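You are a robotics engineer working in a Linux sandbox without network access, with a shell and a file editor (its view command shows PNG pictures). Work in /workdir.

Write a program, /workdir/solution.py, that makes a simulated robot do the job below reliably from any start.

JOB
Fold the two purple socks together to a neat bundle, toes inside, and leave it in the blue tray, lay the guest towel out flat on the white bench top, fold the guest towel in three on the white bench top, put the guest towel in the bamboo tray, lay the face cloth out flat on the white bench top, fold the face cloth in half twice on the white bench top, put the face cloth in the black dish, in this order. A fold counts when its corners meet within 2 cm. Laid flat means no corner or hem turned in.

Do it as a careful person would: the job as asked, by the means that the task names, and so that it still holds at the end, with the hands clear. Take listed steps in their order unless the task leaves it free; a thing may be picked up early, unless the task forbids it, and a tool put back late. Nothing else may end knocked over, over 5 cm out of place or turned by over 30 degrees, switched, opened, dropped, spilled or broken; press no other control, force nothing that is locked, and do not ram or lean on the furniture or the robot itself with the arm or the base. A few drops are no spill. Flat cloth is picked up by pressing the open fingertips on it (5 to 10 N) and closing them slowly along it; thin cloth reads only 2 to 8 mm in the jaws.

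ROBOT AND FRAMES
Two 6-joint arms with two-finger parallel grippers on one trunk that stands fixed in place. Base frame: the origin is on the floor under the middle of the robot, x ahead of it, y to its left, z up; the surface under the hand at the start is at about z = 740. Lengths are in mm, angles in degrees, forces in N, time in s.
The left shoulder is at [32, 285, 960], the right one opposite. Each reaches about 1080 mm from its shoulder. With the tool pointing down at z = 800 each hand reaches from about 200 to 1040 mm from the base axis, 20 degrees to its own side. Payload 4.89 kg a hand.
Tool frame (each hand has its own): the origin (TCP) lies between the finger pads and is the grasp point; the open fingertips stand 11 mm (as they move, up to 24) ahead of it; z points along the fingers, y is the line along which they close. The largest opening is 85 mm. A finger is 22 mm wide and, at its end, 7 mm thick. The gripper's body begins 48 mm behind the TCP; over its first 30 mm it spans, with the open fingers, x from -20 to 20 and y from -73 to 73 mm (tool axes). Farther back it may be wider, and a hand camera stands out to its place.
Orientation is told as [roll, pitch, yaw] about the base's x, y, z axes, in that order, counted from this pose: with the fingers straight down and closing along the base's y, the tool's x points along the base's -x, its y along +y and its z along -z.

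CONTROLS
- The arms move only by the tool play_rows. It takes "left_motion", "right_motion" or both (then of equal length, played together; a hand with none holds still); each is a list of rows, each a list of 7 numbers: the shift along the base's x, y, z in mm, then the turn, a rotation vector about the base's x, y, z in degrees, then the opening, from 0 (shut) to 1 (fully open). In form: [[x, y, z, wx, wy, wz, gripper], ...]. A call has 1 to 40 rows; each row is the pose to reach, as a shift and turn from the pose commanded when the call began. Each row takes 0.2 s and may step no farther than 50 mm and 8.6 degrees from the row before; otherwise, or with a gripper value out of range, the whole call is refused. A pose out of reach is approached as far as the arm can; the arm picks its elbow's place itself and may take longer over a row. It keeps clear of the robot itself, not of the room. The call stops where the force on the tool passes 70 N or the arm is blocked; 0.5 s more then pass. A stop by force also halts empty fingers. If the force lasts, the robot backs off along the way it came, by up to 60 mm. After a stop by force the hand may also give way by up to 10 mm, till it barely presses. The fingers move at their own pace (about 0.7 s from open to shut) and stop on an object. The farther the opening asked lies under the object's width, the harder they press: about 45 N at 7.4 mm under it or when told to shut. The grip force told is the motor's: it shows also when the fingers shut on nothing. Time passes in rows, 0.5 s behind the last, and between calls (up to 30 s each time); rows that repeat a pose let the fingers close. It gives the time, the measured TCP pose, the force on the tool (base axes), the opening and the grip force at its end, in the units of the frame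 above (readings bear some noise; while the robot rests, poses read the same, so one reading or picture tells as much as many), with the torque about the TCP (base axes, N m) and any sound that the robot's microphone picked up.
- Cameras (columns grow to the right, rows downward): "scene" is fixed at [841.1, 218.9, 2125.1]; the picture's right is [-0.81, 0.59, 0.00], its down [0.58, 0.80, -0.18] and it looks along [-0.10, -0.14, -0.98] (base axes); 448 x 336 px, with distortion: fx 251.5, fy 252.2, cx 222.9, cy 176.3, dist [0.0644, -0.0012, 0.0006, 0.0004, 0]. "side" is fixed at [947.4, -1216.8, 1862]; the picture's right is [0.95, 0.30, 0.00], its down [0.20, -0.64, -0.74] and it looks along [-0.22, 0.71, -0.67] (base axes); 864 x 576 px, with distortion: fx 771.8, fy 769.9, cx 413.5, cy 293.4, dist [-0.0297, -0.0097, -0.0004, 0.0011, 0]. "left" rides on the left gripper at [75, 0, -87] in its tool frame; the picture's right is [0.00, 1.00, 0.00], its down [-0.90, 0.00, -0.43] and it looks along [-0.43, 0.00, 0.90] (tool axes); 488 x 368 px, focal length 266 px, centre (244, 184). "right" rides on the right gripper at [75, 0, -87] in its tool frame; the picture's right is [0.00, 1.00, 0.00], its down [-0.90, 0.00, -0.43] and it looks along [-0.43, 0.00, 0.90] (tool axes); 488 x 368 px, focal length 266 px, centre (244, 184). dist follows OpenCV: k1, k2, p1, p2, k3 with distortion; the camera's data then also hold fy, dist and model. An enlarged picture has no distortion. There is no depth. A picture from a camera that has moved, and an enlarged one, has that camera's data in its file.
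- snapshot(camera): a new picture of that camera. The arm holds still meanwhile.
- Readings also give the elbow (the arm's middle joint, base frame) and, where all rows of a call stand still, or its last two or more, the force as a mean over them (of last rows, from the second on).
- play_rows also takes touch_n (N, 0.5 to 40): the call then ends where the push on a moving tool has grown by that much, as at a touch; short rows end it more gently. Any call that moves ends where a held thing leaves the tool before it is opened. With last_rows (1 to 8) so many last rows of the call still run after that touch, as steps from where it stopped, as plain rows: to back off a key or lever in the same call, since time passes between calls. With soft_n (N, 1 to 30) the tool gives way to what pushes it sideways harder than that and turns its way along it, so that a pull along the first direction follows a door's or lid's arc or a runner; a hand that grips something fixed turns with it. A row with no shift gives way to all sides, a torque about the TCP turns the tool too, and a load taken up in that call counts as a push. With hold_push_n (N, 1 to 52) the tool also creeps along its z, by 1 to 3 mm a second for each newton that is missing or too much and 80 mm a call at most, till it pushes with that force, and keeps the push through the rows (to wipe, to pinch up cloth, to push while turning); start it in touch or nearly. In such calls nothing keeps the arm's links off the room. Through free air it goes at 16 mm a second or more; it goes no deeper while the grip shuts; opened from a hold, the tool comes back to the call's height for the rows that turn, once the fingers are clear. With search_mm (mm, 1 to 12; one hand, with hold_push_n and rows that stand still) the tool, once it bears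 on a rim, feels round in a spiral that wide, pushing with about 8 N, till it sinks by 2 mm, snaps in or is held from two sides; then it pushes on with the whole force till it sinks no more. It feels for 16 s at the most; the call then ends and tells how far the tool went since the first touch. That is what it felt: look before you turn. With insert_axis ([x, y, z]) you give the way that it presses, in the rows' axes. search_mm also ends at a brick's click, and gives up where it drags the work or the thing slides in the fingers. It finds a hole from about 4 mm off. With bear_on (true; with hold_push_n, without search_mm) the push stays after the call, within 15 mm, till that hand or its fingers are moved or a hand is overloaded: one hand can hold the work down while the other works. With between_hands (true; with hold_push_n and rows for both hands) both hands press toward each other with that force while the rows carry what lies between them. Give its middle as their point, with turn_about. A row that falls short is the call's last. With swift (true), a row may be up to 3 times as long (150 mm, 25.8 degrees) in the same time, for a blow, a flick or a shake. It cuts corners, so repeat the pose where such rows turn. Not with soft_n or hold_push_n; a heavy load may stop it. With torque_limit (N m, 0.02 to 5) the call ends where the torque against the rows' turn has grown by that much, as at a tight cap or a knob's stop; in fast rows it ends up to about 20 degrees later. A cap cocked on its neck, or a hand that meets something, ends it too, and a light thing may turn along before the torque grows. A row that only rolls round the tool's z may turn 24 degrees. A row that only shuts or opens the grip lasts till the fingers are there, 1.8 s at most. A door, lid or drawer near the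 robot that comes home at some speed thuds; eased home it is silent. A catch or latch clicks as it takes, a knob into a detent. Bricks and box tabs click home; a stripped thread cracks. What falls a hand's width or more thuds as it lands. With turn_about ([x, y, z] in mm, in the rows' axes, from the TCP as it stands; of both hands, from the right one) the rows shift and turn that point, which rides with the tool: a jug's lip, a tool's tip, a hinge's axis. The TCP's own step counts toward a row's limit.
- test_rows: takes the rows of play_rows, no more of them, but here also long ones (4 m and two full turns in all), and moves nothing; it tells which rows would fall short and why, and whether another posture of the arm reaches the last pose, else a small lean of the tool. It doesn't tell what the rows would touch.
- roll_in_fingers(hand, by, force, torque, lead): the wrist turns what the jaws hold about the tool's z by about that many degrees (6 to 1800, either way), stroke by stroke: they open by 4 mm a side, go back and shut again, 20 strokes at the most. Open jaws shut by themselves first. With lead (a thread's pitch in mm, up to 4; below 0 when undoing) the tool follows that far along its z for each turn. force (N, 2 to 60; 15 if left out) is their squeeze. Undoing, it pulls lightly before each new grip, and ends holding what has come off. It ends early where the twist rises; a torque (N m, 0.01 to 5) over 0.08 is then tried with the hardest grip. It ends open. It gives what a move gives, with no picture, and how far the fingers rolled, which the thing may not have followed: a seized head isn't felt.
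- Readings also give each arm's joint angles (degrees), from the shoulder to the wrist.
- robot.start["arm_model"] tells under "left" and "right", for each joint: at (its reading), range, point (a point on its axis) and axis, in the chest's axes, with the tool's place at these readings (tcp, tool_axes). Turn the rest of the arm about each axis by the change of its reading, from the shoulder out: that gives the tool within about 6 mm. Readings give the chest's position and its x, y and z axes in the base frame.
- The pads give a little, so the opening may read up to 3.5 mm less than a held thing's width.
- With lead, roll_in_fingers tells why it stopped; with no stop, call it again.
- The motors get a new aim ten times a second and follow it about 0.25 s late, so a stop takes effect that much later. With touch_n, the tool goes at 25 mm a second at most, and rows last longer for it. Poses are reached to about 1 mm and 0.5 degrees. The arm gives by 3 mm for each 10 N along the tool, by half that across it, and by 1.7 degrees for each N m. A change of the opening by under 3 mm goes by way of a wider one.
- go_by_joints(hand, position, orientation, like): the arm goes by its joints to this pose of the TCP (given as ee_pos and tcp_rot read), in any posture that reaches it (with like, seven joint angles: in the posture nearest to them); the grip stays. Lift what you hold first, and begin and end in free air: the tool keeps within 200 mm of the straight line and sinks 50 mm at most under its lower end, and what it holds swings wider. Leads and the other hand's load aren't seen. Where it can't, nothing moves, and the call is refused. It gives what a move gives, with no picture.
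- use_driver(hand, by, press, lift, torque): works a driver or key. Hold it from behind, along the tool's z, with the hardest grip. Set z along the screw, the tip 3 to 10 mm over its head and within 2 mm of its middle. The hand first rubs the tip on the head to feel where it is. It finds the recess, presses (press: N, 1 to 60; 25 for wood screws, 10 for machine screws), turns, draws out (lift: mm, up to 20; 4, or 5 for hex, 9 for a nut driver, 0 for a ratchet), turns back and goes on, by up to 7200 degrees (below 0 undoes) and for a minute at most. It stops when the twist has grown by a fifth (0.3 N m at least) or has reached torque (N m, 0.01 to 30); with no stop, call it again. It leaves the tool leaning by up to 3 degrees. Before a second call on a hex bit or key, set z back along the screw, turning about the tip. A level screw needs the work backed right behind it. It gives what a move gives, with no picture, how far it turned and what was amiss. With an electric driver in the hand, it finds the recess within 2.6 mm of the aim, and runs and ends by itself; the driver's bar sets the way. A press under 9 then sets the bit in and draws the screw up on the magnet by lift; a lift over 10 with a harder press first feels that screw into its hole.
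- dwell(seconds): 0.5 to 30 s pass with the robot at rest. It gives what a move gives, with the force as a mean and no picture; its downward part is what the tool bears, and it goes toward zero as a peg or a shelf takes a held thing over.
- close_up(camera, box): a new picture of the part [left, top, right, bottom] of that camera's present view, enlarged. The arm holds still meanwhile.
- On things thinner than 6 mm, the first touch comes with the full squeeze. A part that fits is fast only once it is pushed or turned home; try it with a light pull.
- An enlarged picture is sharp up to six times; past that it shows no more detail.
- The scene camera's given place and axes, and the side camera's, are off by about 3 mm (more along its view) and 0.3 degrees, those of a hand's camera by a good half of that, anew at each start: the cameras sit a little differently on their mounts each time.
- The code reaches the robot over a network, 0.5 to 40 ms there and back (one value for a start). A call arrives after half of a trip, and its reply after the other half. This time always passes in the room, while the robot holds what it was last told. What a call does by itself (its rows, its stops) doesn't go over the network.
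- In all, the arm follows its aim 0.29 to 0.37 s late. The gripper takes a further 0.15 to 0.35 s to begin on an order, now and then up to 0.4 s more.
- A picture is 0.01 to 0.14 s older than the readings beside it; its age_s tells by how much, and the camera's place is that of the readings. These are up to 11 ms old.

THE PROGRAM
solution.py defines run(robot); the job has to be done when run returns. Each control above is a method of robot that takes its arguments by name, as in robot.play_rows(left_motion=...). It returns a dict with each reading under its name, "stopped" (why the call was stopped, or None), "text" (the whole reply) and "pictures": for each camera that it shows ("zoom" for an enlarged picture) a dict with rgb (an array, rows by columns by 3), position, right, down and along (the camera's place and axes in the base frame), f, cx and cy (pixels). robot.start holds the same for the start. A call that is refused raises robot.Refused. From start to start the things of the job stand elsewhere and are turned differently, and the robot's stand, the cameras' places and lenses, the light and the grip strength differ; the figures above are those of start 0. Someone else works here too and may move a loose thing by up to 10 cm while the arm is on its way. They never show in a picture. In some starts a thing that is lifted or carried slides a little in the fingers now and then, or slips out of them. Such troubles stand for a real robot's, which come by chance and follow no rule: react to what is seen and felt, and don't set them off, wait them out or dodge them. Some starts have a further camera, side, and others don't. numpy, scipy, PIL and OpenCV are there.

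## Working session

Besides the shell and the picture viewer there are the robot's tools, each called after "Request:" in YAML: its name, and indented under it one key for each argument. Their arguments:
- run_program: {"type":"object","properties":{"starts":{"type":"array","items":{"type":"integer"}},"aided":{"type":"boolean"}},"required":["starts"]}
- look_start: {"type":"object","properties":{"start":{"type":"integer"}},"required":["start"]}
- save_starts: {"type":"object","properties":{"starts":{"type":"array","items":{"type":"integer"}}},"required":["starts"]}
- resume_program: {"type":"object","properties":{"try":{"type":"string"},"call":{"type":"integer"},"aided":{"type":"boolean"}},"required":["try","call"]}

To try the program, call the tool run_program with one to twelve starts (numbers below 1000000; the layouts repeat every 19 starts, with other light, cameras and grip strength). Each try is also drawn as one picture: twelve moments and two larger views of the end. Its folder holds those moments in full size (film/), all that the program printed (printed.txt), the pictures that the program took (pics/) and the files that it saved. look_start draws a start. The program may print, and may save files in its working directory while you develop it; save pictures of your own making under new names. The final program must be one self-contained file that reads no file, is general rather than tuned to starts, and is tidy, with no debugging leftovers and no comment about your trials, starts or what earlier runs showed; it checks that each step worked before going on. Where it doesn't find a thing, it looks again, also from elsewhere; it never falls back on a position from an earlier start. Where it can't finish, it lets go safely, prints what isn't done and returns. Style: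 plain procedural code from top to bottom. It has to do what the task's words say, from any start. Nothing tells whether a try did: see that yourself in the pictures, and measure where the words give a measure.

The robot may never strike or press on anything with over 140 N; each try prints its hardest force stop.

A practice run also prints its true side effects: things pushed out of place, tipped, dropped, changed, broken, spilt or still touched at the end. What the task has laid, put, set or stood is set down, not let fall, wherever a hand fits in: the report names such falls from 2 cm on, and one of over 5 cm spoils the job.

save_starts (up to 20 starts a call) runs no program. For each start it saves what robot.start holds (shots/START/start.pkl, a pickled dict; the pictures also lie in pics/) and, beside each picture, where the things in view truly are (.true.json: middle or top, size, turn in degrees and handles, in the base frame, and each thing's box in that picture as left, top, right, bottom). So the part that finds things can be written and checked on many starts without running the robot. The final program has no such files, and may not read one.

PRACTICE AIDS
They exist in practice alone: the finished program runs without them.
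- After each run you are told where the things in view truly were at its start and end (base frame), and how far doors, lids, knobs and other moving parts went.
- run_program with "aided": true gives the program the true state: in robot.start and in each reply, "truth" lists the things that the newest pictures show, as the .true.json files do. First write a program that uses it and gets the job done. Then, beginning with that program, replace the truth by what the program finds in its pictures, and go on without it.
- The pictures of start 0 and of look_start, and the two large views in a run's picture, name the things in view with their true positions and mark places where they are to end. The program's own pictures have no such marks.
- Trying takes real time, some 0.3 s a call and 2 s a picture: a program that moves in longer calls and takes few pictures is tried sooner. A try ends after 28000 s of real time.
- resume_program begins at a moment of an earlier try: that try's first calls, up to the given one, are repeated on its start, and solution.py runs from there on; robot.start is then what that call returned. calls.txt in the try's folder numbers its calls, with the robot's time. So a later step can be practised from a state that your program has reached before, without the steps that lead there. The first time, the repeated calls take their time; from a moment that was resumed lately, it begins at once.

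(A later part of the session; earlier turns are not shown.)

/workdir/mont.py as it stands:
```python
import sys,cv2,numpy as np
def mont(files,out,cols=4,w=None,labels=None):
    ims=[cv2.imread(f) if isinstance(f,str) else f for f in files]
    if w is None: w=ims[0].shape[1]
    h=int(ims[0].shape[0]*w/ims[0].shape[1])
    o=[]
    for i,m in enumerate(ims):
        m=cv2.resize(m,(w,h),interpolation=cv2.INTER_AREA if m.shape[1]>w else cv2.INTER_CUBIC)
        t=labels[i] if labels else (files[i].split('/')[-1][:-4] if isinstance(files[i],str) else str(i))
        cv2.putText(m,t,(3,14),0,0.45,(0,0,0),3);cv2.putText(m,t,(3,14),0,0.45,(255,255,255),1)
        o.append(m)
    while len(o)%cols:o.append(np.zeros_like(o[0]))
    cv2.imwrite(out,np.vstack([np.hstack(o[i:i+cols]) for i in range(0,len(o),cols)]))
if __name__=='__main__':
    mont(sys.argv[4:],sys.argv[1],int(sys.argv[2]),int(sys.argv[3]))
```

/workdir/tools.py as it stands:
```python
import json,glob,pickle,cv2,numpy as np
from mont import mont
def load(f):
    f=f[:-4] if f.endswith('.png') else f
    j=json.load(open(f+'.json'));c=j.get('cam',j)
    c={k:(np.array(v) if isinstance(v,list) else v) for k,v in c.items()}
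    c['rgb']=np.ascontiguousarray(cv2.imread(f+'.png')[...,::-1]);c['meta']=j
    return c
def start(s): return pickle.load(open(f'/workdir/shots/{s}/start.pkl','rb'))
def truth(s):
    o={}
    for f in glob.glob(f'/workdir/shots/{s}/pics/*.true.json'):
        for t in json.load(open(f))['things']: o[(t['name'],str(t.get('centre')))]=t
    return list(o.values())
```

View /workdir/v/end017.png

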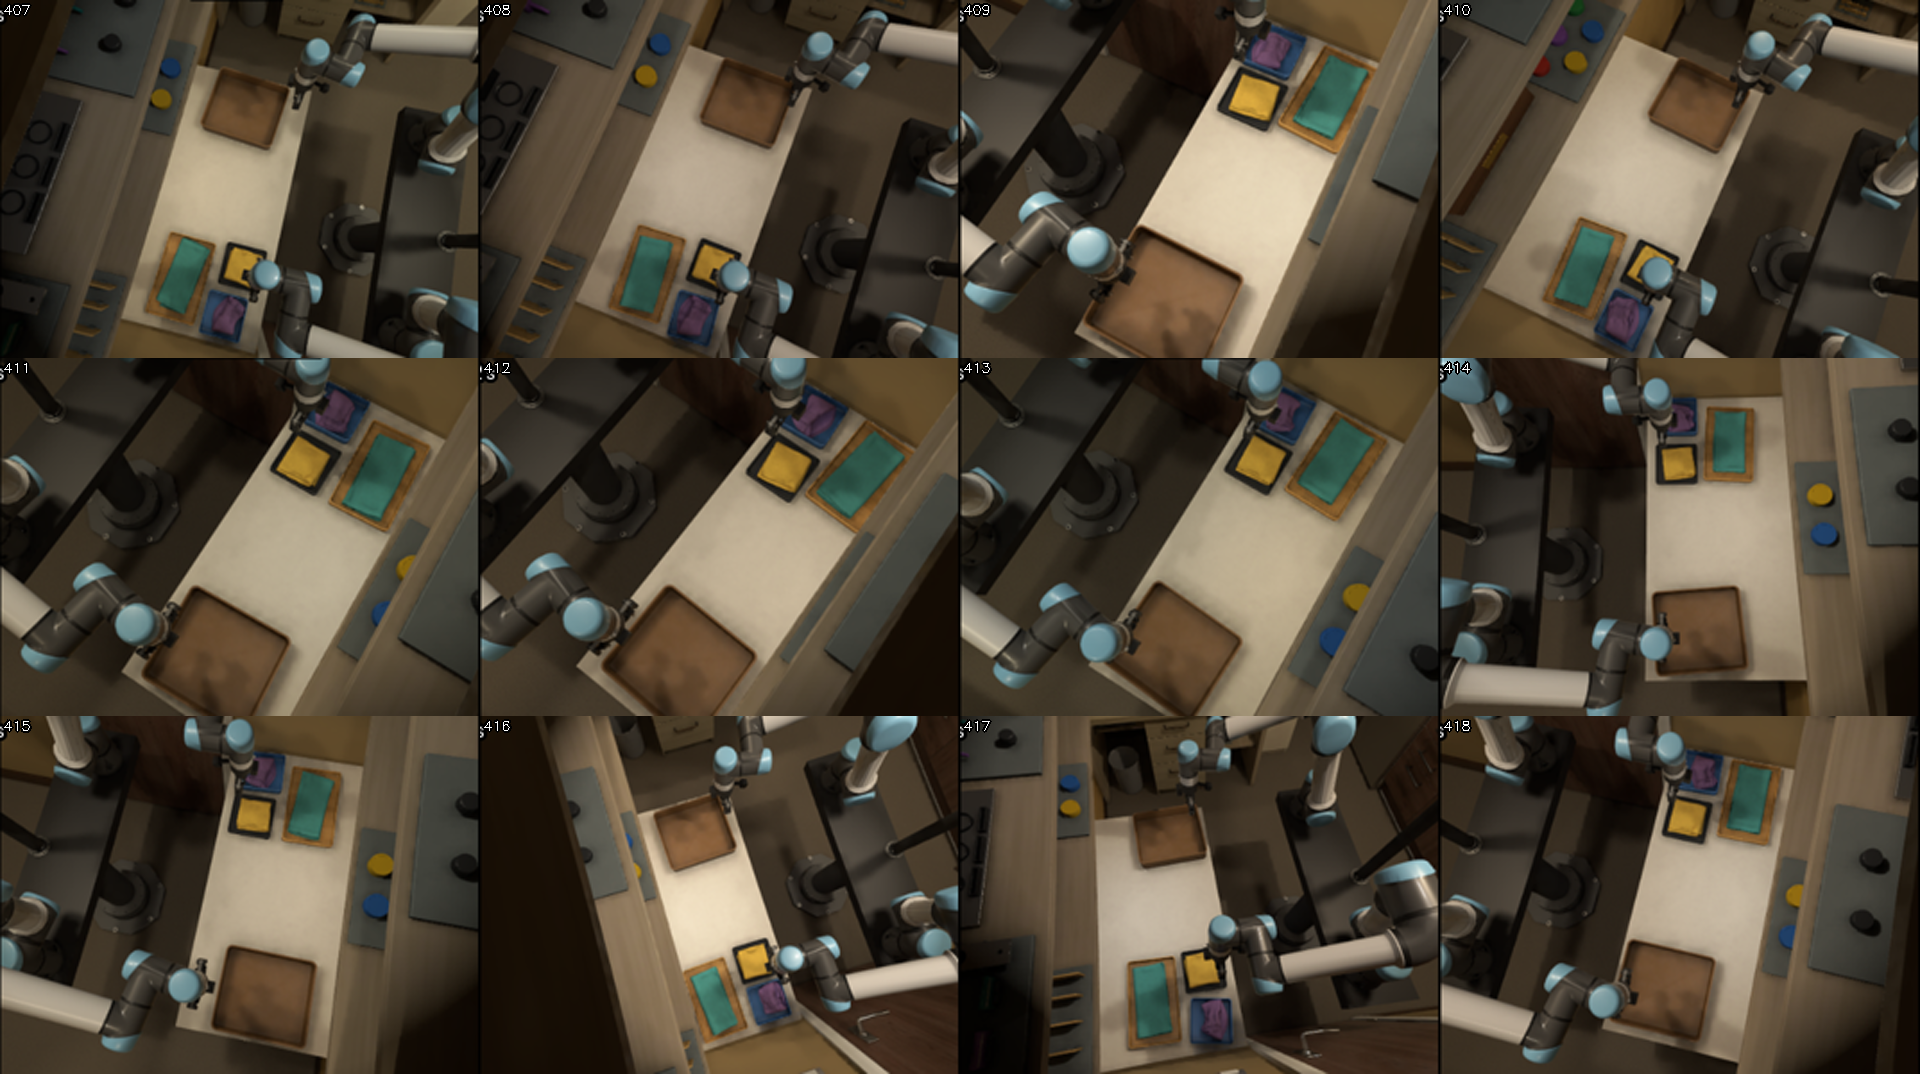

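Request:
run_program:
  starts: [419,420,421,422,423,424,425,426,427,428,429,430]

```text
start 419: the program ran to its end; ended at 923 s after 401 calls; force stops 0; side effects: none; picture: runs/018_start419/film.png
truly, at the start (base frame, mm): sock tray top [703.0, 524.0, 745.0], turned -86.0 degrees; purple sock middle [668.0, -39.0, 742.0]; purple sock middle [927.0, -12.0, 742.0]; guest towel middle [737.0, -440.0, 777.0]; white bench top top [938.0, 33.0, 740.0], turned -90.0 degrees; bath tray top [949.0, 406.0, 745.0], turned -86.0 degrees; face cloth middle [854.0, -432.0, 767.0]; cloth dish top [708.0, 313.0, 745.0], turned -90.0 degrees; brown laundry basket middle [773.0, -385.0, 772.0], turned -93.0 degrees; black dish middle [708.0, 313.0, 751.0], turned -90.0 degrees
truly, at the end (base frame, mm): sock tray top [703.0, 524.0, 745.0], turned -86.0 degrees; purple sock middle [695.0, 520.0, 761.0]; purple sock middle [702.0, 523.0, 760.0]; guest towel middle [950.0, 416.0, 754.0]; white bench top top [938.0, 33.0, 740.0], turned -90.0 degrees; bath tray top [949.0, 406.0, 745.0], turned -86.0 degrees; face cloth middle [707.0, 309.0, 758.0]; cloth dish top [708.0, 313.0, 745.0], turned -90.0 degrees; black dish middle [708.0, 313.0, 751.0], turned -90.0 degrees; brown laundry basket middle [773.0, -385.0, 772.0], turned -93.0 degrees; blue tray middle [703.0, 524.0, 756.0], turned -86.0 degrees; bamboo tray middle [949.0, 406.0, 753.0], turned -86.0 degrees; room door lever middle [399.0, 672.0, 1021.0], turned to -0.0 degrees (shut 0.0, open 40.0)
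truly, parts that move: room door lever turns from 0 (shut) to 40 (open) degrees: -0 at the start, -0 to -0 on the way, -0 at the end
Trying again: the next corner does not show
Done.

start 420: the program ran to its end; ended at 563 s after 241 calls; force stops 0; side effects: none; picture: runs/018_start420/film.png
truly, at the start (base frame, mm): sock tray top [708.0, 523.0, 745.0], turned -92.0 degrees; purple sock middle [928.0, -9.0, 742.0]; purple sock middle [718.0, 14.0, 742.0]; guest towel middle [757.0, -446.0, 777.0]; white bench top top [938.0, 33.0, 740.0], turned -90.0 degrees; bath tray top [935.0, 418.0, 745.0], turned -87.0 degrees; face cloth middle [873.0, -430.0, 767.0]; cloth dish top [708.0, 313.0, 745.0], turned -90.0 degrees; black dish middle [708.0, 313.0, 751.0], turned -90.0 degrees; brown laundry basket middle [790.0, -389.0, 772.0], turned -89.0 degrees
truly, at the end (base frame, mm): sock tray top [708.0, 523.0, 745.0], turned -92.0 degrees; purple sock middle [715.0, 507.0, 760.0]; purple sock middle [719.0, 506.0, 762.0]; guest towel middle [940.0, 424.0, 755.0]; white bench top top [938.0, 33.0, 740.0], turned -90.0 degrees; bath tray top [935.0, 418.0, 745.0], turned -87.0 degrees; face cloth middle [714.0, 322.0, 758.0]; cloth dish top [708.0, 313.0, 745.0], turned -90.0 degrees; black dish middle [708.0, 313.0, 751.0], turned -90.0 degrees; brown laundry basket middle [790.0, -389.0, 772.0], turned -89.0 degrees; blue tray middle [708.0, 523.0, 756.0], turned -92.0 degrees; bamboo tray middle [935.0, 418.0, 753.0], turned -87.0 degrees; room door lever middle [399.0, 672.0, 1021.0], turned to -0.0 degrees (shut 0.0, open 40.0)
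truly, parts that move: room door lever turns from 0 (shut) to 40 (open) degrees: -0 at the start, -0 to -0 on the way, -0 at the end
Done.

start 421: the program ran to its end; ended at 653 s after 283 calls; force stops 0; side effects: none; picture: runs/018_start421/film.png
truly, at the start (base frame, mm): sock tray top [698.0, 516.0, 745.0], turned -89.0 degrees; purple sock middle [717.0, -13.0, 742.0]; purple sock middle [878.0, -21.0, 743.0]; guest towel middle [808.0, -447.0, 777.0]; white bench top top [938.0, 33.0, 740.0], turned -90.0 degrees; bath tray top [937.0, 427.0, 745.0], turned -87.0 degrees; face cloth middle [925.0, -433.0, 767.0]; cloth dish top [708.0, 313.0, 745.0], turned -90.0 degrees; black dish middle [708.0, 313.0, 751.0], turned -90.0 degrees; brown laundry basket middle [842.0, -391.0, 772.0], turned -90.0 degrees
truly, at the end (base frame, mm): sock tray top [698.0, 516.0, 745.0], turned -89.0 degrees; purple sock middle [694.0, 503.0, 760.0]; purple sock middle [694.0, 502.0, 761.0]; guest towel middle [931.0, 425.0, 754.0]; white bench top top [938.0, 33.0, 740.0], turned -90.0 degrees; bath tray top [937.0, 427.0, 745.0], turned -87.0 degrees; face cloth middle [710.0, 319.0, 758.0]; cloth dish top [708.0, 313.0, 745.0], turned -90.0 degrees; black dish middle [708.0, 313.0, 751.0], turned -90.0 degrees; brown laundry basket middle [842.0, -391.0, 772.0], turned -90.0 degrees; blue tray middle [698.0, 516.0, 756.0], turned -89.0 degrees; bamboo tray middle [937.0, 427.0, 753.0], turned -87.0 degrees; room door lever middle [399.0, 672.0, 1021.0], turned to -0.0 degrees (shut 0.0, open 40.0)
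truly, parts that move: room door lever turns from 0 (shut) to 40 (open) degrees: -0 at the start, -0 to -0 on the way, -0 at the end
Trying again: the next corner does not show
Done.

start 422: the program ran to its end; ended at 877 s after 373 calls; force stops 0; side effects: none; picture: runs/018_start422/film.png
truly, at the start (base frame, mm): sock tray top [698.0, 517.0, 745.0], turned -84.0 degrees; purple sock middle [927.0, -27.0, 742.0]; purple sock middle [669.0, 11.0, 742.0]; guest towel middle [751.0, -444.0, 777.0]; white bench top top [938.0, 33.0, 740.0], turned -90.0 degrees; bath tray top [940.0, 401.0, 745.0], turned -88.0 degrees; face cloth middle [867.0, -424.0, 767.0]; cloth dish top [708.0, 313.0, 745.0], turned -90.0 degrees; brown laundry basket middle [782.0, -386.0, 772.0], turned -87.0 degrees; black dish middle [708.0, 313.0, 751.0], turned -90.0 degrees
truly, at the end (base frame, mm): sock tray top [698.0, 517.0, 745.0], turned -84.0 degrees; purple sock middle [703.0, 515.0, 761.0]; purple sock middle [700.0, 514.0, 762.0]; guest towel middle [932.0, 399.0, 754.0]; white bench top top [938.0, 33.0, 740.0], turned -90.0 degrees; bath tray top [940.0, 401.0, 745.0], turned -88.0 degrees; face cloth middle [711.0, 314.0, 758.0]; cloth dish top [708.0, 313.0, 745.0], turned -90.0 degrees; black dish middle [708.0, 313.0, 751.0], turned -90.0 degrees; brown laundry basket middle [782.0, -386.0, 772.0], turned -87.0 degrees; blue tray middle [698.0, 517.0, 756.0], turned -84.0 degrees; bamboo tray middle [940.0, 401.0, 753.0], turned -88.0 degrees; room door lever middle [399.0, 672.0, 1021.0], turned to -0.0 degrees (shut 0.0, open 40.0)
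truly, parts that move: room door lever turns from 0 (shut) to 40 (open) degrees: -0 at the start, -0 to -0 on the way, -0 at the end
Trying again: the fingers did not get the cloth
Trying again: a hem is turned back or falls short
Done.

start 423: the program ran to its end; ended at 807 s after 347 calls; force stops 0; side effects: none; picture: runs/018_start423/film.png
truly, at the start (base frame, mm): sock tray top [718.0, 524.0, 745.0], turned -89.0 degrees; purple sock middle [928.0, -23.0, 742.0]; purple sock middle [717.0, -6.0, 742.0]; guest towel middle [738.0, -444.0, 777.0]; white bench top top [938.0, 33.0, 740.0], turned -90.0 degrees; bath tray top [933.0, 409.0, 745.0], turned -93.0 degrees; face cloth middle [855.0, -431.0, 767.0]; cloth dish top [708.0, 313.0, 745.0], turned -90.0 degrees; brown laundry basket middle [772.0, -388.0, 772.0], turned -90.0 degrees; black dish middle [708.0, 313.0, 751.0], turned -90.0 degrees
truly, at the end (base frame, mm): sock tray top [718.0, 524.0, 745.0], turned -89.0 degrees; purple sock middle [699.0, 513.0, 760.0]; purple sock middle [705.0, 511.0, 762.0]; guest towel middle [942.0, 403.0, 754.0]; white bench top top [938.0, 33.0, 740.0], turned -90.0 degrees; bath tray top [933.0, 409.0, 745.0], turned -93.0 degrees; face cloth middle [715.0, 322.0, 759.0]; cloth dish top [708.0, 313.0, 745.0], turned -90.0 degrees; black dish middle [708.0, 313.0, 751.0], turned -90.0 degrees; brown laundry basket middle [772.0, -388.0, 772.0], turned -90.0 degrees; blue tray middle [718.0, 524.0, 756.0], turned -89.0 degrees; bamboo tray middle [933.0, 409.0, 753.0], turned -93.0 degrees; room door lever middle [399.0, 672.0, 1021.0], turned to -0.0 degrees (shut 0.0, open 40.0)
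truly, parts that move: room door lever turns from 0 (shut) to 40 (open) degrees: -0 at the start, -0 to -0 on the way, -0 at the end
Trying again: no corner came to hand
Done.

start 424: the program ran to its end; ended at 690 s after 306 calls; force stops 0; side effects: none; picture: runs/018_start424/film.png
truly, at the start (base frame, mm): sock tray top [705.0, 520.0, 745.0], turned -89.0 degrees; purple sock middle [878.0, -24.0, 742.0]; purple sock middle [668.0, 25.0, 742.0]; guest towel middle [769.0, -444.0, 777.0]; white bench top top [938.0, 33.0, 740.0], turned -90.0 degrees; bath tray top [932.0, 420.0, 745.0], turned -86.0 degrees; face cloth middle [885.0, -430.0, 767.0]; cloth dish top [708.0, 313.0, 745.0], turned -90.0 degrees; brown laundry basket middle [803.0, -387.0, 772.0], turned -90.0 degrees; black dish middle [708.0, 313.0, 751.0], turned -90.0 degrees
truly, at the end (base frame, mm): sock tray top [705.0, 520.0, 745.0], turned -89.0 degrees; purple sock middle [694.0, 511.0, 758.0]; purple sock middle [698.0, 508.0, 758.0]; guest towel middle [935.0, 407.0, 756.0]; white bench top top [938.0, 33.0, 740.0], turned -90.0 degrees; bath tray top [932.0, 420.0, 745.0], turned -86.0 degrees; face cloth middle [716.0, 328.0, 759.0]; cloth dish top [708.0, 313.0, 745.0], turned -90.0 degrees; black dish middle [708.0, 313.0, 751.0], turned -90.0 degrees; brown laundry basket middle [803.0, -387.0, 772.0], turned -90.0 degrees; blue tray middle [705.0, 520.0, 756.0], turned -89.0 degrees; bamboo tray middle [932.0, 420.0, 753.0], turned -86.0 degrees; room door lever middle [399.0, 672.0, 1021.0], turned to -0.0 degrees (shut 0.0, open 40.0)
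truly, parts that move: room door lever turns from 0 (shut) to 40 (open) degrees: -0 at the start, -0 to -0 on the way, -0 at the end
Trying again: the next corner does not show
Trying again: the cloth slipped or the arm was stopped
Done.

start 425: the program ran to its end; ended at 571 s after 248 calls; force stops 0; side effects: none; picture: runs/018_start425/film.png
truly, at the start (base frame, mm): sock tray top [694.0, 521.0, 745.0], turned -85.0 degrees; purple sock middle [880.0, 7.0, 742.0]; purple sock middle [717.0, 1.0, 743.0]; guest towel middle [854.0, -418.0, 777.0]; white bench top top [938.0, 33.0, 740.0], turned -90.0 degrees; bath tray top [951.0, 430.0, 745.0], turned -97.0 degrees; face cloth middle [972.0, -419.0, 767.0]; cloth dish top [708.0, 313.0, 745.0], turned -90.0 degrees; brown laundry basket middle [895.0, -366.0, 772.0], turned -97.0 degrees; black dish middle [708.0, 313.0, 751.0], turned -90.0 degrees
truly, at the end (base frame, mm): sock tray top [694.0, 521.0, 745.0], turned -85.0 degrees; purple sock middle [696.0, 517.0, 760.0]; purple sock middle [701.0, 513.0, 759.0]; guest towel middle [957.0, 433.0, 754.0]; white bench top top [938.0, 33.0, 740.0], turned -90.0 degrees; bath tray top [951.0, 430.0, 745.0], turned -97.0 degrees; face cloth middle [711.0, 310.0, 758.0]; cloth dish top [708.0, 313.0, 745.0], turned -90.0 degrees; black dish middle [708.0, 313.0, 751.0], turned -90.0 degrees; blue tray middle [694.0, 521.0, 756.0], turned -85.0 degrees; brown laundry basket middle [894.0, -351.0, 772.0], turned -95.0 degrees; bamboo tray middle [951.0, 430.0, 753.0], turned -97.0 degrees; room door lever middle [399.0, 672.0, 1021.0], turned to -0.0 degrees (shut 0.0, open 40.0)
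truly, parts that move: room door lever turns from 0 (shut) to 40 (open) degrees: -0 at the start, -0 to -0 on the way, -0 at the end
Done.

start 426: the program ran to its end; ended at 685 s after 298 calls; force stops 0; side effects: none; picture: runs/018_start426/film.png
truly, at the start (base frame, mm): sock tray top [739.0, 517.0, 745.0], turned -91.0 degrees; purple sock middle [928.0, -20.0, 742.0]; purple sock middle [717.0, 12.0, 742.0]; guest towel middle [826.0, -439.0, 777.0]; white bench top top [938.0, 33.0, 740.0], turned -90.0 degrees; bath tray top [951.0, 412.0, 745.0], turned -91.0 degrees; face cloth middle [944.0, -435.0, 767.0]; cloth dish top [708.0, 313.0, 745.0], turned -90.0 degrees; black dish middle [708.0, 313.0, 751.0], turned -90.0 degrees
truly, at the end (base frame, mm): sock tray top [739.0, 517.0, 745.0], turned -91.0 degrees; purple sock middle [729.0, 518.0, 758.0]; purple sock middle [740.0, 517.0, 759.0]; guest towel middle [954.0, 415.0, 754.0]; white bench top top [938.0, 33.0, 740.0], turned -90.0 degrees; bath tray top [951.0, 412.0, 745.0], turned -91.0 degrees; face cloth middle [710.0, 312.0, 758.0]; cloth dish top [708.0, 318.0, 745.0], turned -90.0 degrees; black dish middle [708.0, 318.0, 751.0], turned -90.0 degrees; brown laundry basket middle [865.0, -385.0, 772.0], turned -95.0 degrees; blue tray middle [739.0, 517.0, 756.0], turned -91.0 degrees; bamboo tray middle [951.0, 412.0, 753.0], turned -91.0 degrees; room door lever middle [399.0, 672.0, 1021.0], turned to -0.0 degrees (shut 0.0, open 40.0)
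truly, parts that move: room door lever turns from 0 (shut) to 40 (open) degrees: -0 at the start, -0 to -0 on the way, -0 at the end
Trying again: the cloth slipped or the arm was stopped
Done.

start 427: the program ran to its end; ended at 2971 s after 1239 calls; force stops 0; side effects: none; picture: runs/018_start427/film.png
truly, at the start (base frame, mm): sock tray top [712.0, 520.0, 745.0], turned -84.0 degrees; purple sock middle [718.0, -12.0, 742.0]; purple sock middle [927.0, -12.0, 742.0]; guest towel middle [786.0, -438.0, 777.0]; white bench top top [938.0, 33.0, 740.0], turned -90.0 degrees; bath tray top [945.0, 428.0, 745.0], turned -86.0 degrees; face cloth middle [903.0, -425.0, 767.0]; cloth dish top [708.0, 313.0, 745.0], turned -90.0 degrees; brown laundry basket middle [821.0, -382.0, 772.0], turned -90.0 degrees; black dish middle [708.0, 313.0, 751.0], turned -90.0 degrees
truly, at the end (base frame, mm): sock tray top [712.0, 520.0, 745.0], turned -84.0 degrees; purple sock middle [710.0, 520.0, 763.0]; purple sock middle [709.0, 521.0, 761.0]; guest towel middle [954.0, 428.0, 754.0]; white bench top top [938.0, 33.0, 740.0], turned -90.0 degrees; bath tray top [945.0, 428.0, 745.0], turned -86.0 degrees; face cloth middle [710.0, 316.0, 758.0]; cloth dish top [708.0, 313.0, 745.0], turned -90.0 degrees; black dish middle [708.0, 313.0, 751.0], turned -90.0 degrees; brown laundry basket middle [821.0, -382.0, 772.0], turned -90.0 degrees; blue tray middle [712.0, 520.0, 756.0], turned -84.0 degrees; bamboo tray middle [945.0, 428.0, 753.0], turned -86.0 degrees; room door lever middle [399.0, 672.0, 1021.0], turned to -0.0 degrees (shut 0.0, open 40.0)
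truly, parts that move: room door lever turns from 0 (shut) to 40 (open) degrees: -0 at the start, -0 to -0 on the way, -0 at the end
Trying again: the corners do not meet
Trying again: the cloth slipped or the arm was stopped
Trying again: the cloth slipped or the arm was stopped
Trying again: the fingers did not get the cloth
Trying again: the cloth slipped or the arm was stopped
Trying again: the next corner does not show
Trying again: the cloth slipped or the arm was stopped
Trying again: the cloth slipped
Trying again: no corner came to hand
Trying again: the next corner does not show
Trying again: a hem is turned back or falls short
Trying again: a hem is turned back or falls short
Trying again: the corners do not meet
Trying again: the cloth slipped
Trying again: the next corner does not show
Trying again: a hem is turned back or falls short
Done.

start 428: the program ran to its end; ended at 956 s after 413 calls; force stops 0; side effects: none; picture: runs/018_start428/film.png
truly, at the start (base frame, mm): sock tray top [696.0, 509.0, 745.0], turned -89.0 degrees; purple sock middle [718.0, 24.0, 742.0]; purple sock middle [879.0, -26.0, 743.0]; guest towel middle [730.0, -438.0, 777.0]; white bench top top [938.0, 33.0, 740.0], turned -90.0 degrees; bath tray top [932.0, 426.0, 745.0], turned -94.0 degrees; face cloth middle [846.0, -424.0, 767.0]; cloth dish top [708.0, 313.0, 745.0], turned -90.0 degrees; brown laundry basket middle [764.0, -381.0, 772.0], turned -90.0 degrees; black dish middle [708.0, 313.0, 751.0], turned -90.0 degrees
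truly, at the end (base frame, mm): sock tray top [696.0, 509.0, 745.0], turned -89.0 degrees; purple sock middle [708.0, 496.0, 761.0]; purple sock middle [707.0, 495.0, 763.0]; guest towel middle [929.0, 436.0, 754.0]; white bench top top [938.0, 33.0, 740.0], turned -90.0 degrees; bath tray top [932.0, 426.0, 745.0], turned -94.0 degrees; face cloth middle [710.0, 309.0, 757.0]; cloth dish top [708.0, 313.0, 745.0], turned -90.0 degrees; black dish middle [708.0, 313.0, 751.0], turned -90.0 degrees; brown laundry basket middle [764.0, -381.0, 772.0], turned -90.0 degrees; blue tray middle [696.0, 509.0, 756.0], turned -89.0 degrees; bamboo tray middle [932.0, 426.0, 753.0], turned -94.0 degrees; room door lever middle [399.0, 672.0, 1021.0], turned to -0.0 degrees (shut 0.0, open 40.0)
truly, parts that move: room door lever turns from 0 (shut) to 40 (open) degrees: -0 at the start, -0 to -0 on the way, -0 at the end
Trying again: the fingers did not get the cloth
Trying again: a hem is turned back or falls short
Done.

start 429: the program ran to its end; ended at 604 s after 257 calls; force stops 0; side effects: none; picture: runs/018_start429/film.png
truly, at the start (base frame, mm): sock tray top [717.0, 513.0, 745.0], turned -91.0 degrees; purple sock middle [928.0, 5.0, 743.0]; purple sock middle [669.0, -10.0, 742.0]; guest towel middle [772.0, -437.0, 777.0]; white bench top top [938.0, 33.0, 740.0], turned -90.0 degrees; bath tray top [938.0, 405.0, 745.0], turned -86.0 degrees; face cloth middle [889.0, -429.0, 767.0]; cloth dish top [708.0, 313.0, 745.0], turned -90.0 degrees; brown laundry basket middle [809.0, -382.0, 772.0], turned -93.0 degrees; black dish middle [708.0, 313.0, 751.0], turned -90.0 degrees
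truly, at the end (base frame, mm): sock tray top [718.0, 513.0, 745.0], turned -91.0 degrees; purple sock middle [710.0, 508.0, 759.0]; purple sock middle [715.0, 511.0, 760.0]; guest towel middle [933.0, 405.0, 754.0]; white bench top top [938.0, 33.0, 740.0], turned -90.0 degrees; bath tray top [938.0, 405.0, 745.0], turned -86.0 degrees; face cloth middle [712.0, 312.0, 758.0]; cloth dish top [708.0, 313.0, 745.0], turned -90.0 degrees; black dish middle [708.0, 313.0, 751.0], turned -90.0 degrees; brown laundry basket middle [809.0, -382.0, 772.0], turned -93.0 degrees; blue tray middle [718.0, 513.0, 756.0], turned -91.0 degrees; bamboo tray middle [938.0, 405.0, 753.0], turned -86.0 degrees; room door lever middle [399.0, 672.0, 1021.0], turned to -0.0 degrees (shut 0.0, open 40.0)
truly, parts that move: room door lever turns from 0 (shut) to 40 (open) degrees: -0 at the start, -0 to -0 on the way, -0 at the end
Trying again: the cloth slipped or the arm was stopped
Done.

start 430: the program ran to its end; ended at 739 s after 309 calls; force stops 0; side effects: none; picture: runs/018_start430/film.png
truly, at the start (base frame, mm): sock tray top [709.0, 521.0, 745.0], turned -88.0 degrees; purple sock middle [718.0, -9.0, 742.0]; purple sock middle [878.0, -24.0, 743.0]; guest towel middle [772.0, -435.0, 777.0]; white bench top top [938.0, 33.0, 740.0], turned -90.0 degrees; bath tray top [939.0, 398.0, 745.0], turned -87.0 degrees; face cloth middle [888.0, -416.0, 767.0]; cloth dish top [708.0, 313.0, 745.0], turned -90.0 degrees; brown laundry basket middle [803.0, -377.0, 772.0], turned -87.0 degrees; black dish middle [708.0, 313.0, 751.0], turned -90.0 degrees
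truly, at the end (base frame, mm): sock tray top [709.0, 521.0, 745.0], turned -88.0 degrees; purple sock middle [723.0, 523.0, 758.0]; purple sock middle [709.0, 521.0, 761.0]; guest towel middle [945.0, 409.0, 754.0]; white bench top top [938.0, 33.0, 740.0], turned -90.0 degrees; bath tray top [939.0, 398.0, 745.0], turned -87.0 degrees; face cloth middle [707.0, 314.0, 758.0]; cloth dish top [708.0, 313.0, 745.0], turned -90.0 degrees; black dish middle [708.0, 313.0, 751.0], turned -90.0 degrees; brown laundry basket middle [802.0, -378.0, 772.0], turned -87.0 degrees; blue tray middle [709.0, 521.0, 756.0], turned -88.0 degrees; bamboo tray middle [939.0, 398.0, 753.0], turned -87.0 degrees; room door lever middle [399.0, 672.0, 1021.0], turned to -0.0 degrees (shut 0.0, open 40.0)
truly, parts that move: room door lever turns from 0 (shut) to 40 (open) degrees: -0 at the start, -0 to -0 on the way, -0 at the end
Trying again: a hem is turned back or falls short
Trying again: the corners do not meet
Done.
```

```bash
cd /workdir && cat lab.py && for d in runs/018_*; do echo $d $(ls $d/pics | wc -l); done; ls runs/018_start420/pics | head -30; cat runs/018_start420/pics/$(ls runs/018_start420/pics | grep zoom.json | head -1); du -sh runs/018_start427/pics; mkdir -p keep && for d in runs/018_*; do cp -r $d/pics keep/$(basename $d); done; du -sh keep
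```

```text
import numpy as np,cv2,glob,os
from tools import *
def src(*names):
    g={}
    exec(''.join(open(f'/workdir/src/{n}.py').read() for n in names).replace('__IDS__','{}'),g)
    g['S'].update(top=740.0,white={},shoulder={h:np.array([60,420*s,960.]) for h,s in(('left',1),('right',-1))})
    g['log']=lambda *a:None
    return g
def pic(f):
    p=load(f);w=p.get('white')
    if w is None or not np.any(w):
        px=p['rgb'].reshape(-1,3).astype(np.float32);gr=px.min(1);w=np.median(px[gr>np.percentile(gr,88)],0)
    p['image']=p['rgb'].astype(np.float32)/np.asarray(w,np.float32)
    return p
def show(v,x=(560,1120),y=(-260,280),gain=210,flip=True):
    o=np.clip(v[x[0]-450:x[1]-450,y[0]+650:y[1]+650]*gain,0,255).astype(np.uint8)[...,::-1]
    return np.ascontiguousarray(o)
runs/018_start419 154
runs/018_start420 104
runs/018_start421 122
runs/018_start422 150
runs/018_start423 140
runs/018_start424 132
runs/018_start425 108
runs/018_start426 124
runs/018_start427 442
runs/018_start428 162
runs/018_start429 114
runs/018_start430 138
000_left.json
000_left.png
000_right.json
000_right.png
000_scene.json
000_scene.png
000_side.json
000_side.png
002_left.json
002_left.png
003_right.json
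003_right.png
006_left.json
006_left.png
007_zoom.json
007_zoom.png
020_left.json
020_left.png
021_zoom.json
021_zoom.png
031_left.json
031_left.png
032_zoom.json
032_zoom.png
043_right.json
043_right.png
044_zoom.json
044_zoom.png
046_left.json
046_left.png
{"position": [743.1, 136.5, 1246.3], "right": [1.0, 0.0073, -0.0038], "down": [0.0082, -0.9044, 0.4267], "along": [-0.0003, -0.4267, -0.9043], "f": 411.5, "cx": 166.8, "cy": 282.8, "age_s": 0.046}47M	runs/018_start427/pics
196M	keep
```

```bash
cd /workdir && cat > ver.py <<'EOF'
import numpy as np,cv2,glob,sys,pickle
from tools import load
from mont import mont
g={};exec(open('/workdir/solution.py').read(),g);g['S'].update(top=740.,white={})
def white(d):
    f=[f for f in sorted(glob.glob(d+'/*_left.png'),key=num) if num(f)>0][0]
    px=load(f)['rgb'].reshape(-1,3).astype(np.float32);gr=px.min(1);return np.median(px[gr>=np.percentile(gr,88)],0)
def num(f):return int(f.split('/')[-1].split('_')[0])
def pic(f,w):
    p=load(f);p['image']=p['rgb'].astype(np.float32)/w;return p
def stages(run,s):
    d=f'/workdir/keep/{run}_start{s}';w=white(d);Z=sorted(glob.glob(d+'/*_zoom.png'),key=num)
    aim=[]
    for f in Z:
        p=load(f);r=np.array(p['along'])+np.array(p['right'])*(244-p['cx'])/p['f']+np.array(p['down'])*(184-p['cy'])/p['f']
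        aim.append((np.array(p['position'])+r*(750-p['position'][2])/r[2])[:2])
    aim=np.array(aim)
    t=[i for i,a in enumerate(aim) if a[0]>860 and a[1]>330][-1]
    k=[i for i,a in enumerate(aim) if a[0]<800 and a[1]>440][-1]
    return w,{'sock':Z[:k+1],'towel':Z[t-3:t+1],'cloth':Z[-4:]},Z,aim
def crop(f,w,kind,h,r,scale=1,gain=None):
    p=pic(f,w);v=g['top_view'](p,h);b=g['blobs'](g['colour_mask'](v,kind),1500);m=b[0]
    P=np.argwhere(m);c=((P.min(0)+P.max(0))/2)+[450,-650]
    n=int(2*r*scale);xs=c[0]+(np.arange(n)-n/2)/scale;ys=c[1]+(np.arange(n)-n/2)/scale
    pts=np.stack([*np.meshgrid(xs,ys,indexing='ij'),np.full((n,n),740.+h)],-1);uv=g['project'](p,pts).astype(np.float32)
    o=cv2.remap(p['image'],uv[...,0],uv[...,1],cv2.INTER_CUBIC)
    gain=gain or 175/np.median(v[m].max(1))
    o=np.ascontiguousarray(np.clip(o*gain,0,255).astype(np.uint8)[...,::-1])
    cv2.line(o,(8,n-8),(8+int(20*scale),n-8),(0,0,255),3)
    return o,v,m
if __name__=='__main__':
    run=sys.argv[1];S=list(range(int(sys.argv[2]),int(sys.argv[3])+1));R={s:stages(run,s) for s in S};pickle.dump(R,open(f'/tmp/R{run}.pkl','wb'))
    np.set_printoptions(precision=0,suppress=True)
    for kind,H,RR in(('towel',(2,6,10,17),(240,170,170,190)),('cloth',(2,6,12,17),(165,160,95,105))):
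        for i,name in enumerate(('flat','fold1','fold2','tray')):
            ims=[]
            for s in S:
                w,st=R[s][:2];o,v,m=crop(st[kind][i],w,kind,H[i],RR[i],240/RR[i]);ims.append(o)
                print(kind,name,s,g['spans_of'](m).ravel(),'box',g['size_of'](g['box_of'](m)),'area%',round(100*m.sum()/np.prod(g['SIZES'][kind]),1),'edges',g['stray_edges'](v,m,kind))
            mont(ims,f'/workdir/v/{run}_{kind}_{name}.png',4,480,[f'{s} {kind} {name}' for s in S])
    ims=[];L=[]
    for s in S:
        w,st=R[s][:2];print(s,'sock pictures',len(st['sock']))
        for f,r in zip(st['sock'][-4:],(220,180,110,110)):ims.append(crop(f,w,'sock',10,r,120/r)[0]);L.append(f'{s} {num(f)}')
    mont(ims,f'/workdir/v/{run}_socks.png',8,240,L)
EOF
timeout 550 python ver.py 018 419 430
```

```text
towel flat 419 [418. 421. 281. 276.] box [420. 280.] area% 98.5 edges 0
towel flat 420 [418. 419. 278. 276.] box [419. 278.] area% 98.4 edges 0
towel flat 421 [418. 419. 279. 276.] box [420. 279.] area% 98.4 edges 0
towel flat 422 [418. 423. 282. 280.] box [422. 282.] area% 99.6 edges 0
towel flat 423 [417. 417. 277. 278.] box [420. 280.] area% 98.5 edges 0
towel flat 424 [417. 416. 278. 273.] box [418. 278.] area% 97.8 edges 0
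towel flat 425 [423. 421. 281. 281.] box [427. 283.] area% 100.6 edges 0
towel flat 426 [416. 417. 279. 275.] box [417. 279.] area% 97.6 edges 0
towel flat 427 [415. 419. 277. 278.] box [419. 279.] area% 98.2 edges 0
towel flat 428 [421. 421. 281. 279.] box [423. 282.] area% 100.1 edges 0
towel flat 429 [419. 421. 280. 280.] box [422. 281.] area% 100.0 edges 0
towel flat 430 [422. 420. 282. 278.] box [423. 282.] area% 99.8 edges 0
towel fold1 419 [276. 282. 285. 276.] box [282. 285.] area% 66.5 edges 0
towel fold1 420 [282. 280. 284. 276.] box [284. 283.] area% 66.6 edges 0
towel fold1 421 [278. 276. 285. 275.] box [280. 284.] area% 65.7 edges 0
towel fold1 422 [275. 276. 287. 279.] box [276. 287.] area% 65.5 edges 0
towel fold1 423 [280. 268. 284. 275.] box [278. 289.] area% 64.6 edges 0
towel fold1 424 [270. 269. 282. 273.] box [270. 281.] area% 63.5 edges 0
towel fold1 425 [282. 278. 289. 280.] box [282. 288.] area% 67.2 edges 0
towel fold1 426 [280. 272. 283. 276.] box [280. 283.] area% 65.1 edges 0
towel fold1 427 [271. 278. 282. 276.] box [279. 281.] area% 64.2 edges 0
towel fold1 428 [283. 284. 287. 278.] box [285. 286.] area% 67.8 edges 0
towel fold1 429 [273. 280. 286. 277.] box [280. 287.] area% 66.2 edges 0
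towel fold1 430 [280. 270. 288. 277.] box [278. 287.] area% 65.5 edges 0
towel fold2 419 [140. 141. 281. 288.] box [143. 287.] area% 33.6 edges 0
towel fold2 420 [147. 147. 277. 288.] box [148. 287.] area% 34.9 edges 0
towel fold2 421 [146. 138. 281. 286.] box [148. 286.] area% 33.9 edges 0
towel fold2 422 [139. 137. 281. 291.] box [140. 290.] area% 33.0 edges 0
towel fold2 423 [140. 135. 282. 292.] box [139. 290.] area% 32.7 edges 0
towel fold2 424 [139. 133. 277. 289.] box [138. 288.] area% 31.2 edges 0
towel fold2 425 [142. 146. 287. 293.] box [146. 292.] area% 34.9 edges 0
towel fold2 426 [144. 136. 278. 287.] box [144. 285.] area% 33.3 edges 0
towel fold2 427 [137. 141. 280. 287.] box [141. 287.] area% 32.9 edges 0
towel fold2 428 [141. 140. 281. 289.] box [142. 288.] area% 33.9 edges 0
towel fold2 429 [138. 145. 281. 287.] box [144. 287.] area% 33.9 edges 0
towel fold2 430 [139. 136. 284. 290.] box [139. 289.] area% 33.3 edges 0
towel tray 419 [141. 140. 281. 280.] box [140. 281.] area% 32.7 edges 0
towel tray 420 [145. 144. 278. 281.] box [145. 280.] area% 33.8 edges 0
towel tray 421 [145. 142. 287. 279.] box [145. 287.] area% 33.9 edges 0
towel tray 422 [137. 136. 282. 282.] box [136. 285.] area% 31.8 edges 0
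towel tray 423 [138. 133. 285. 281.] box [138. 284.] area% 32.3 edges 0
towel tray 424 [138. 130. 279. 286.] box [138. 284.] area% 31.3 edges 0
towel tray 425 [141. 142. 289. 287.] box [144. 288.] area% 34.3 edges 0
towel tray 426 [142. 133. 279. 281.] box [141. 281.] area% 32.5 edges 0
towel tray 427 [138. 140. 284. 279.] box [138. 284.] area% 32.2 edges 0
towel tray 428 [141. 134. 282. 283.] box [140. 284.] area% 32.8 edges 0
towel tray 429 [137. 139. 284. 288.] box [138. 289.] area% 32.7 edges 0
towel tray 430 [140. 136. 284. 284.] box [140. 285.] area% 32.5 edges 0
cloth flat 419 [268. 268. 270. 268.] box [270. 269.] area% 98.2 edges 0
cloth flat 420 [269. 267. 270. 265.] box [269. 270.] area% 97.7 edges 0
cloth flat 421 [265. 269. 268. 268.] box [270. 268.] area% 97.7 edges 0
cloth flat 422 [269. 271. 271. 268.] box [273. 271.] area% 98.8 edges 1
cloth flat 423 [269. 268. 269. 267.] box [269. 269.] area% 98.0 edges 0
cloth flat 424 [268. 266. 267. 267.] box [270. 267.] area% 97.3 edges 0
cloth flat 425 [271. 272. 271. 270.] box [275. 271.] area% 99.9 edges 0
cloth flat 426 [267. 267. 267. 267.] box [270. 266.] area% 97.0 edges 0
cloth flat 427 [266. 269. 268. 265.] box [269. 268.] area% 97.3 edges 0
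cloth flat 428 [270. 269. 271. 267.] box [272. 270.] area% 98.8 edges 0
cloth flat 429 [271. 270. 272. 268.] box [272. 272.] area% 99.4 edges 0
cloth flat 430 [269. 270. 270. 268.] box [271. 271.] area% 99.1 edges 0
cloth fold1 419 [136. 134. 274. 272.] box [136. 274.] area% 50.1 edges 0
cloth fold1 420 [133. 131. 270. 273.] box [136. 273.] area% 49.4 edges 0
cloth fold1 421 [134. 134. 269. 273.] box [136. 272.] area% 49.4 edges 0
cloth fold1 422 [138. 136. 275. 276.] box [137. 276.] area% 50.6 edges 0
cloth fold1 423 [132. 134. 272. 272.] box [134. 272.] area% 49.3 edges 0
cloth fold1 424 [132. 134. 266. 270.] box [133. 269.] area% 48.4 edges 0
cloth fold1 425 [140. 135. 270. 278.] box [139. 278.] area% 50.3 edges 0
cloth fold1 426 [135. 133. 269. 272.] box [134. 271.] area% 49.0 edges 0
cloth fold1 427 [134. 135. 267. 273.] box [135. 273.] area% 49.2 edges 0
cloth fold1 428 [137. 135. 279. 276.] box [136. 279.] area% 50.7 edges 0
cloth fold1 429 [137. 135. 277. 275.] box [136. 278.] area% 50.6 edges 0
cloth fold1 430 [134. 138. 273. 274.] box [137. 276.] area% 50.0 edges 0
cloth fold2 419 [135. 137. 139. 137.] box [137. 139.] area% 25.4 edges 0
cloth fold2 420 [138. 139. 139. 137.] box [138. 139.] area% 25.6 edges 0
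cloth fold2 421 [139. 137. 142. 137.] box [139. 140.] area% 25.9 edges 0
cloth fold2 422 [139. 140. 141. 137.] box [139. 141.] area% 26.2 edges 0
cloth fold2 423 [135. 138. 141. 137.] box [137. 140.] area% 25.4 edges 0
cloth fold2 424 [135. 139. 139. 136.] box [138. 139.] area% 25.4 edges 0
cloth fold2 425 [139. 139. 145. 144.] box [139. 146.] area% 27.0 edges 0
cloth fold2 426 [139. 136. 142. 139.] box [138. 142.] area% 25.9 edges 0
cloth fold2 427 [137. 136. 141. 135.] box [137. 141.] area% 25.4 edges 6
cloth fold2 428 [137. 137. 141. 141.] box [136. 142.] area% 26.0 edges 0
cloth fold2 429 [145. 141. 140. 141.] box [144. 141.] area% 26.9 edges 0
cloth fold2 430 [140. 137. 143. 139.] box [138. 142.] area% 26.1 edges 0
cloth tray 419 [144. 138. 142. 139.] box [143. 142.] area% 26.6 edges 0
cloth tray 420 [142. 138. 141. 136.] box [142. 141.] area% 26.2 edges 0
cloth tray 421 [143. 140. 146. 140.] box [142. 145.] area% 26.8 edges 0
cloth tray 422 [141. 140. 147. 136.] box [140. 146.] area% 26.6 edges 0
cloth tray 423 [139. 141. 143. 139.] box [140. 144.] area% 26.3 edges 0
cloth tray 424 [138. 140. 143. 138.] box [139. 143.] area% 25.8 edges 0
cloth tray 425 [142. 141. 147. 142.] box [142. 146.] area% 27.5 edges 0
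cloth tray 426 [141. 135. 142. 136.] box [140. 142.] area% 25.9 edges 0
cloth tray 427 [139. 140. 143. 134.] box [139. 142.] area% 25.7 edges 0
cloth tray 428 [142. 138. 145. 142.] box [141. 145.] area% 26.8 edges 0
cloth tray 429 [147. 143. 147. 142.] box [146. 146.] area% 27.9 edges 0
cloth tray 430 [144. 139. 146. 139.] box [143. 145.] area% 27.0 edges 0
419 sock pictures 5
420 sock pictures 5
421 sock pictures 6
422 sock pictures 6
423 sock pictures 6
424 sock pictures 7
425 sock pictures 6
426 sock pictures 6
427 sock pictures 6
428 sock pictures 6
429 sock pictures 5
430 sock pictures 6
```

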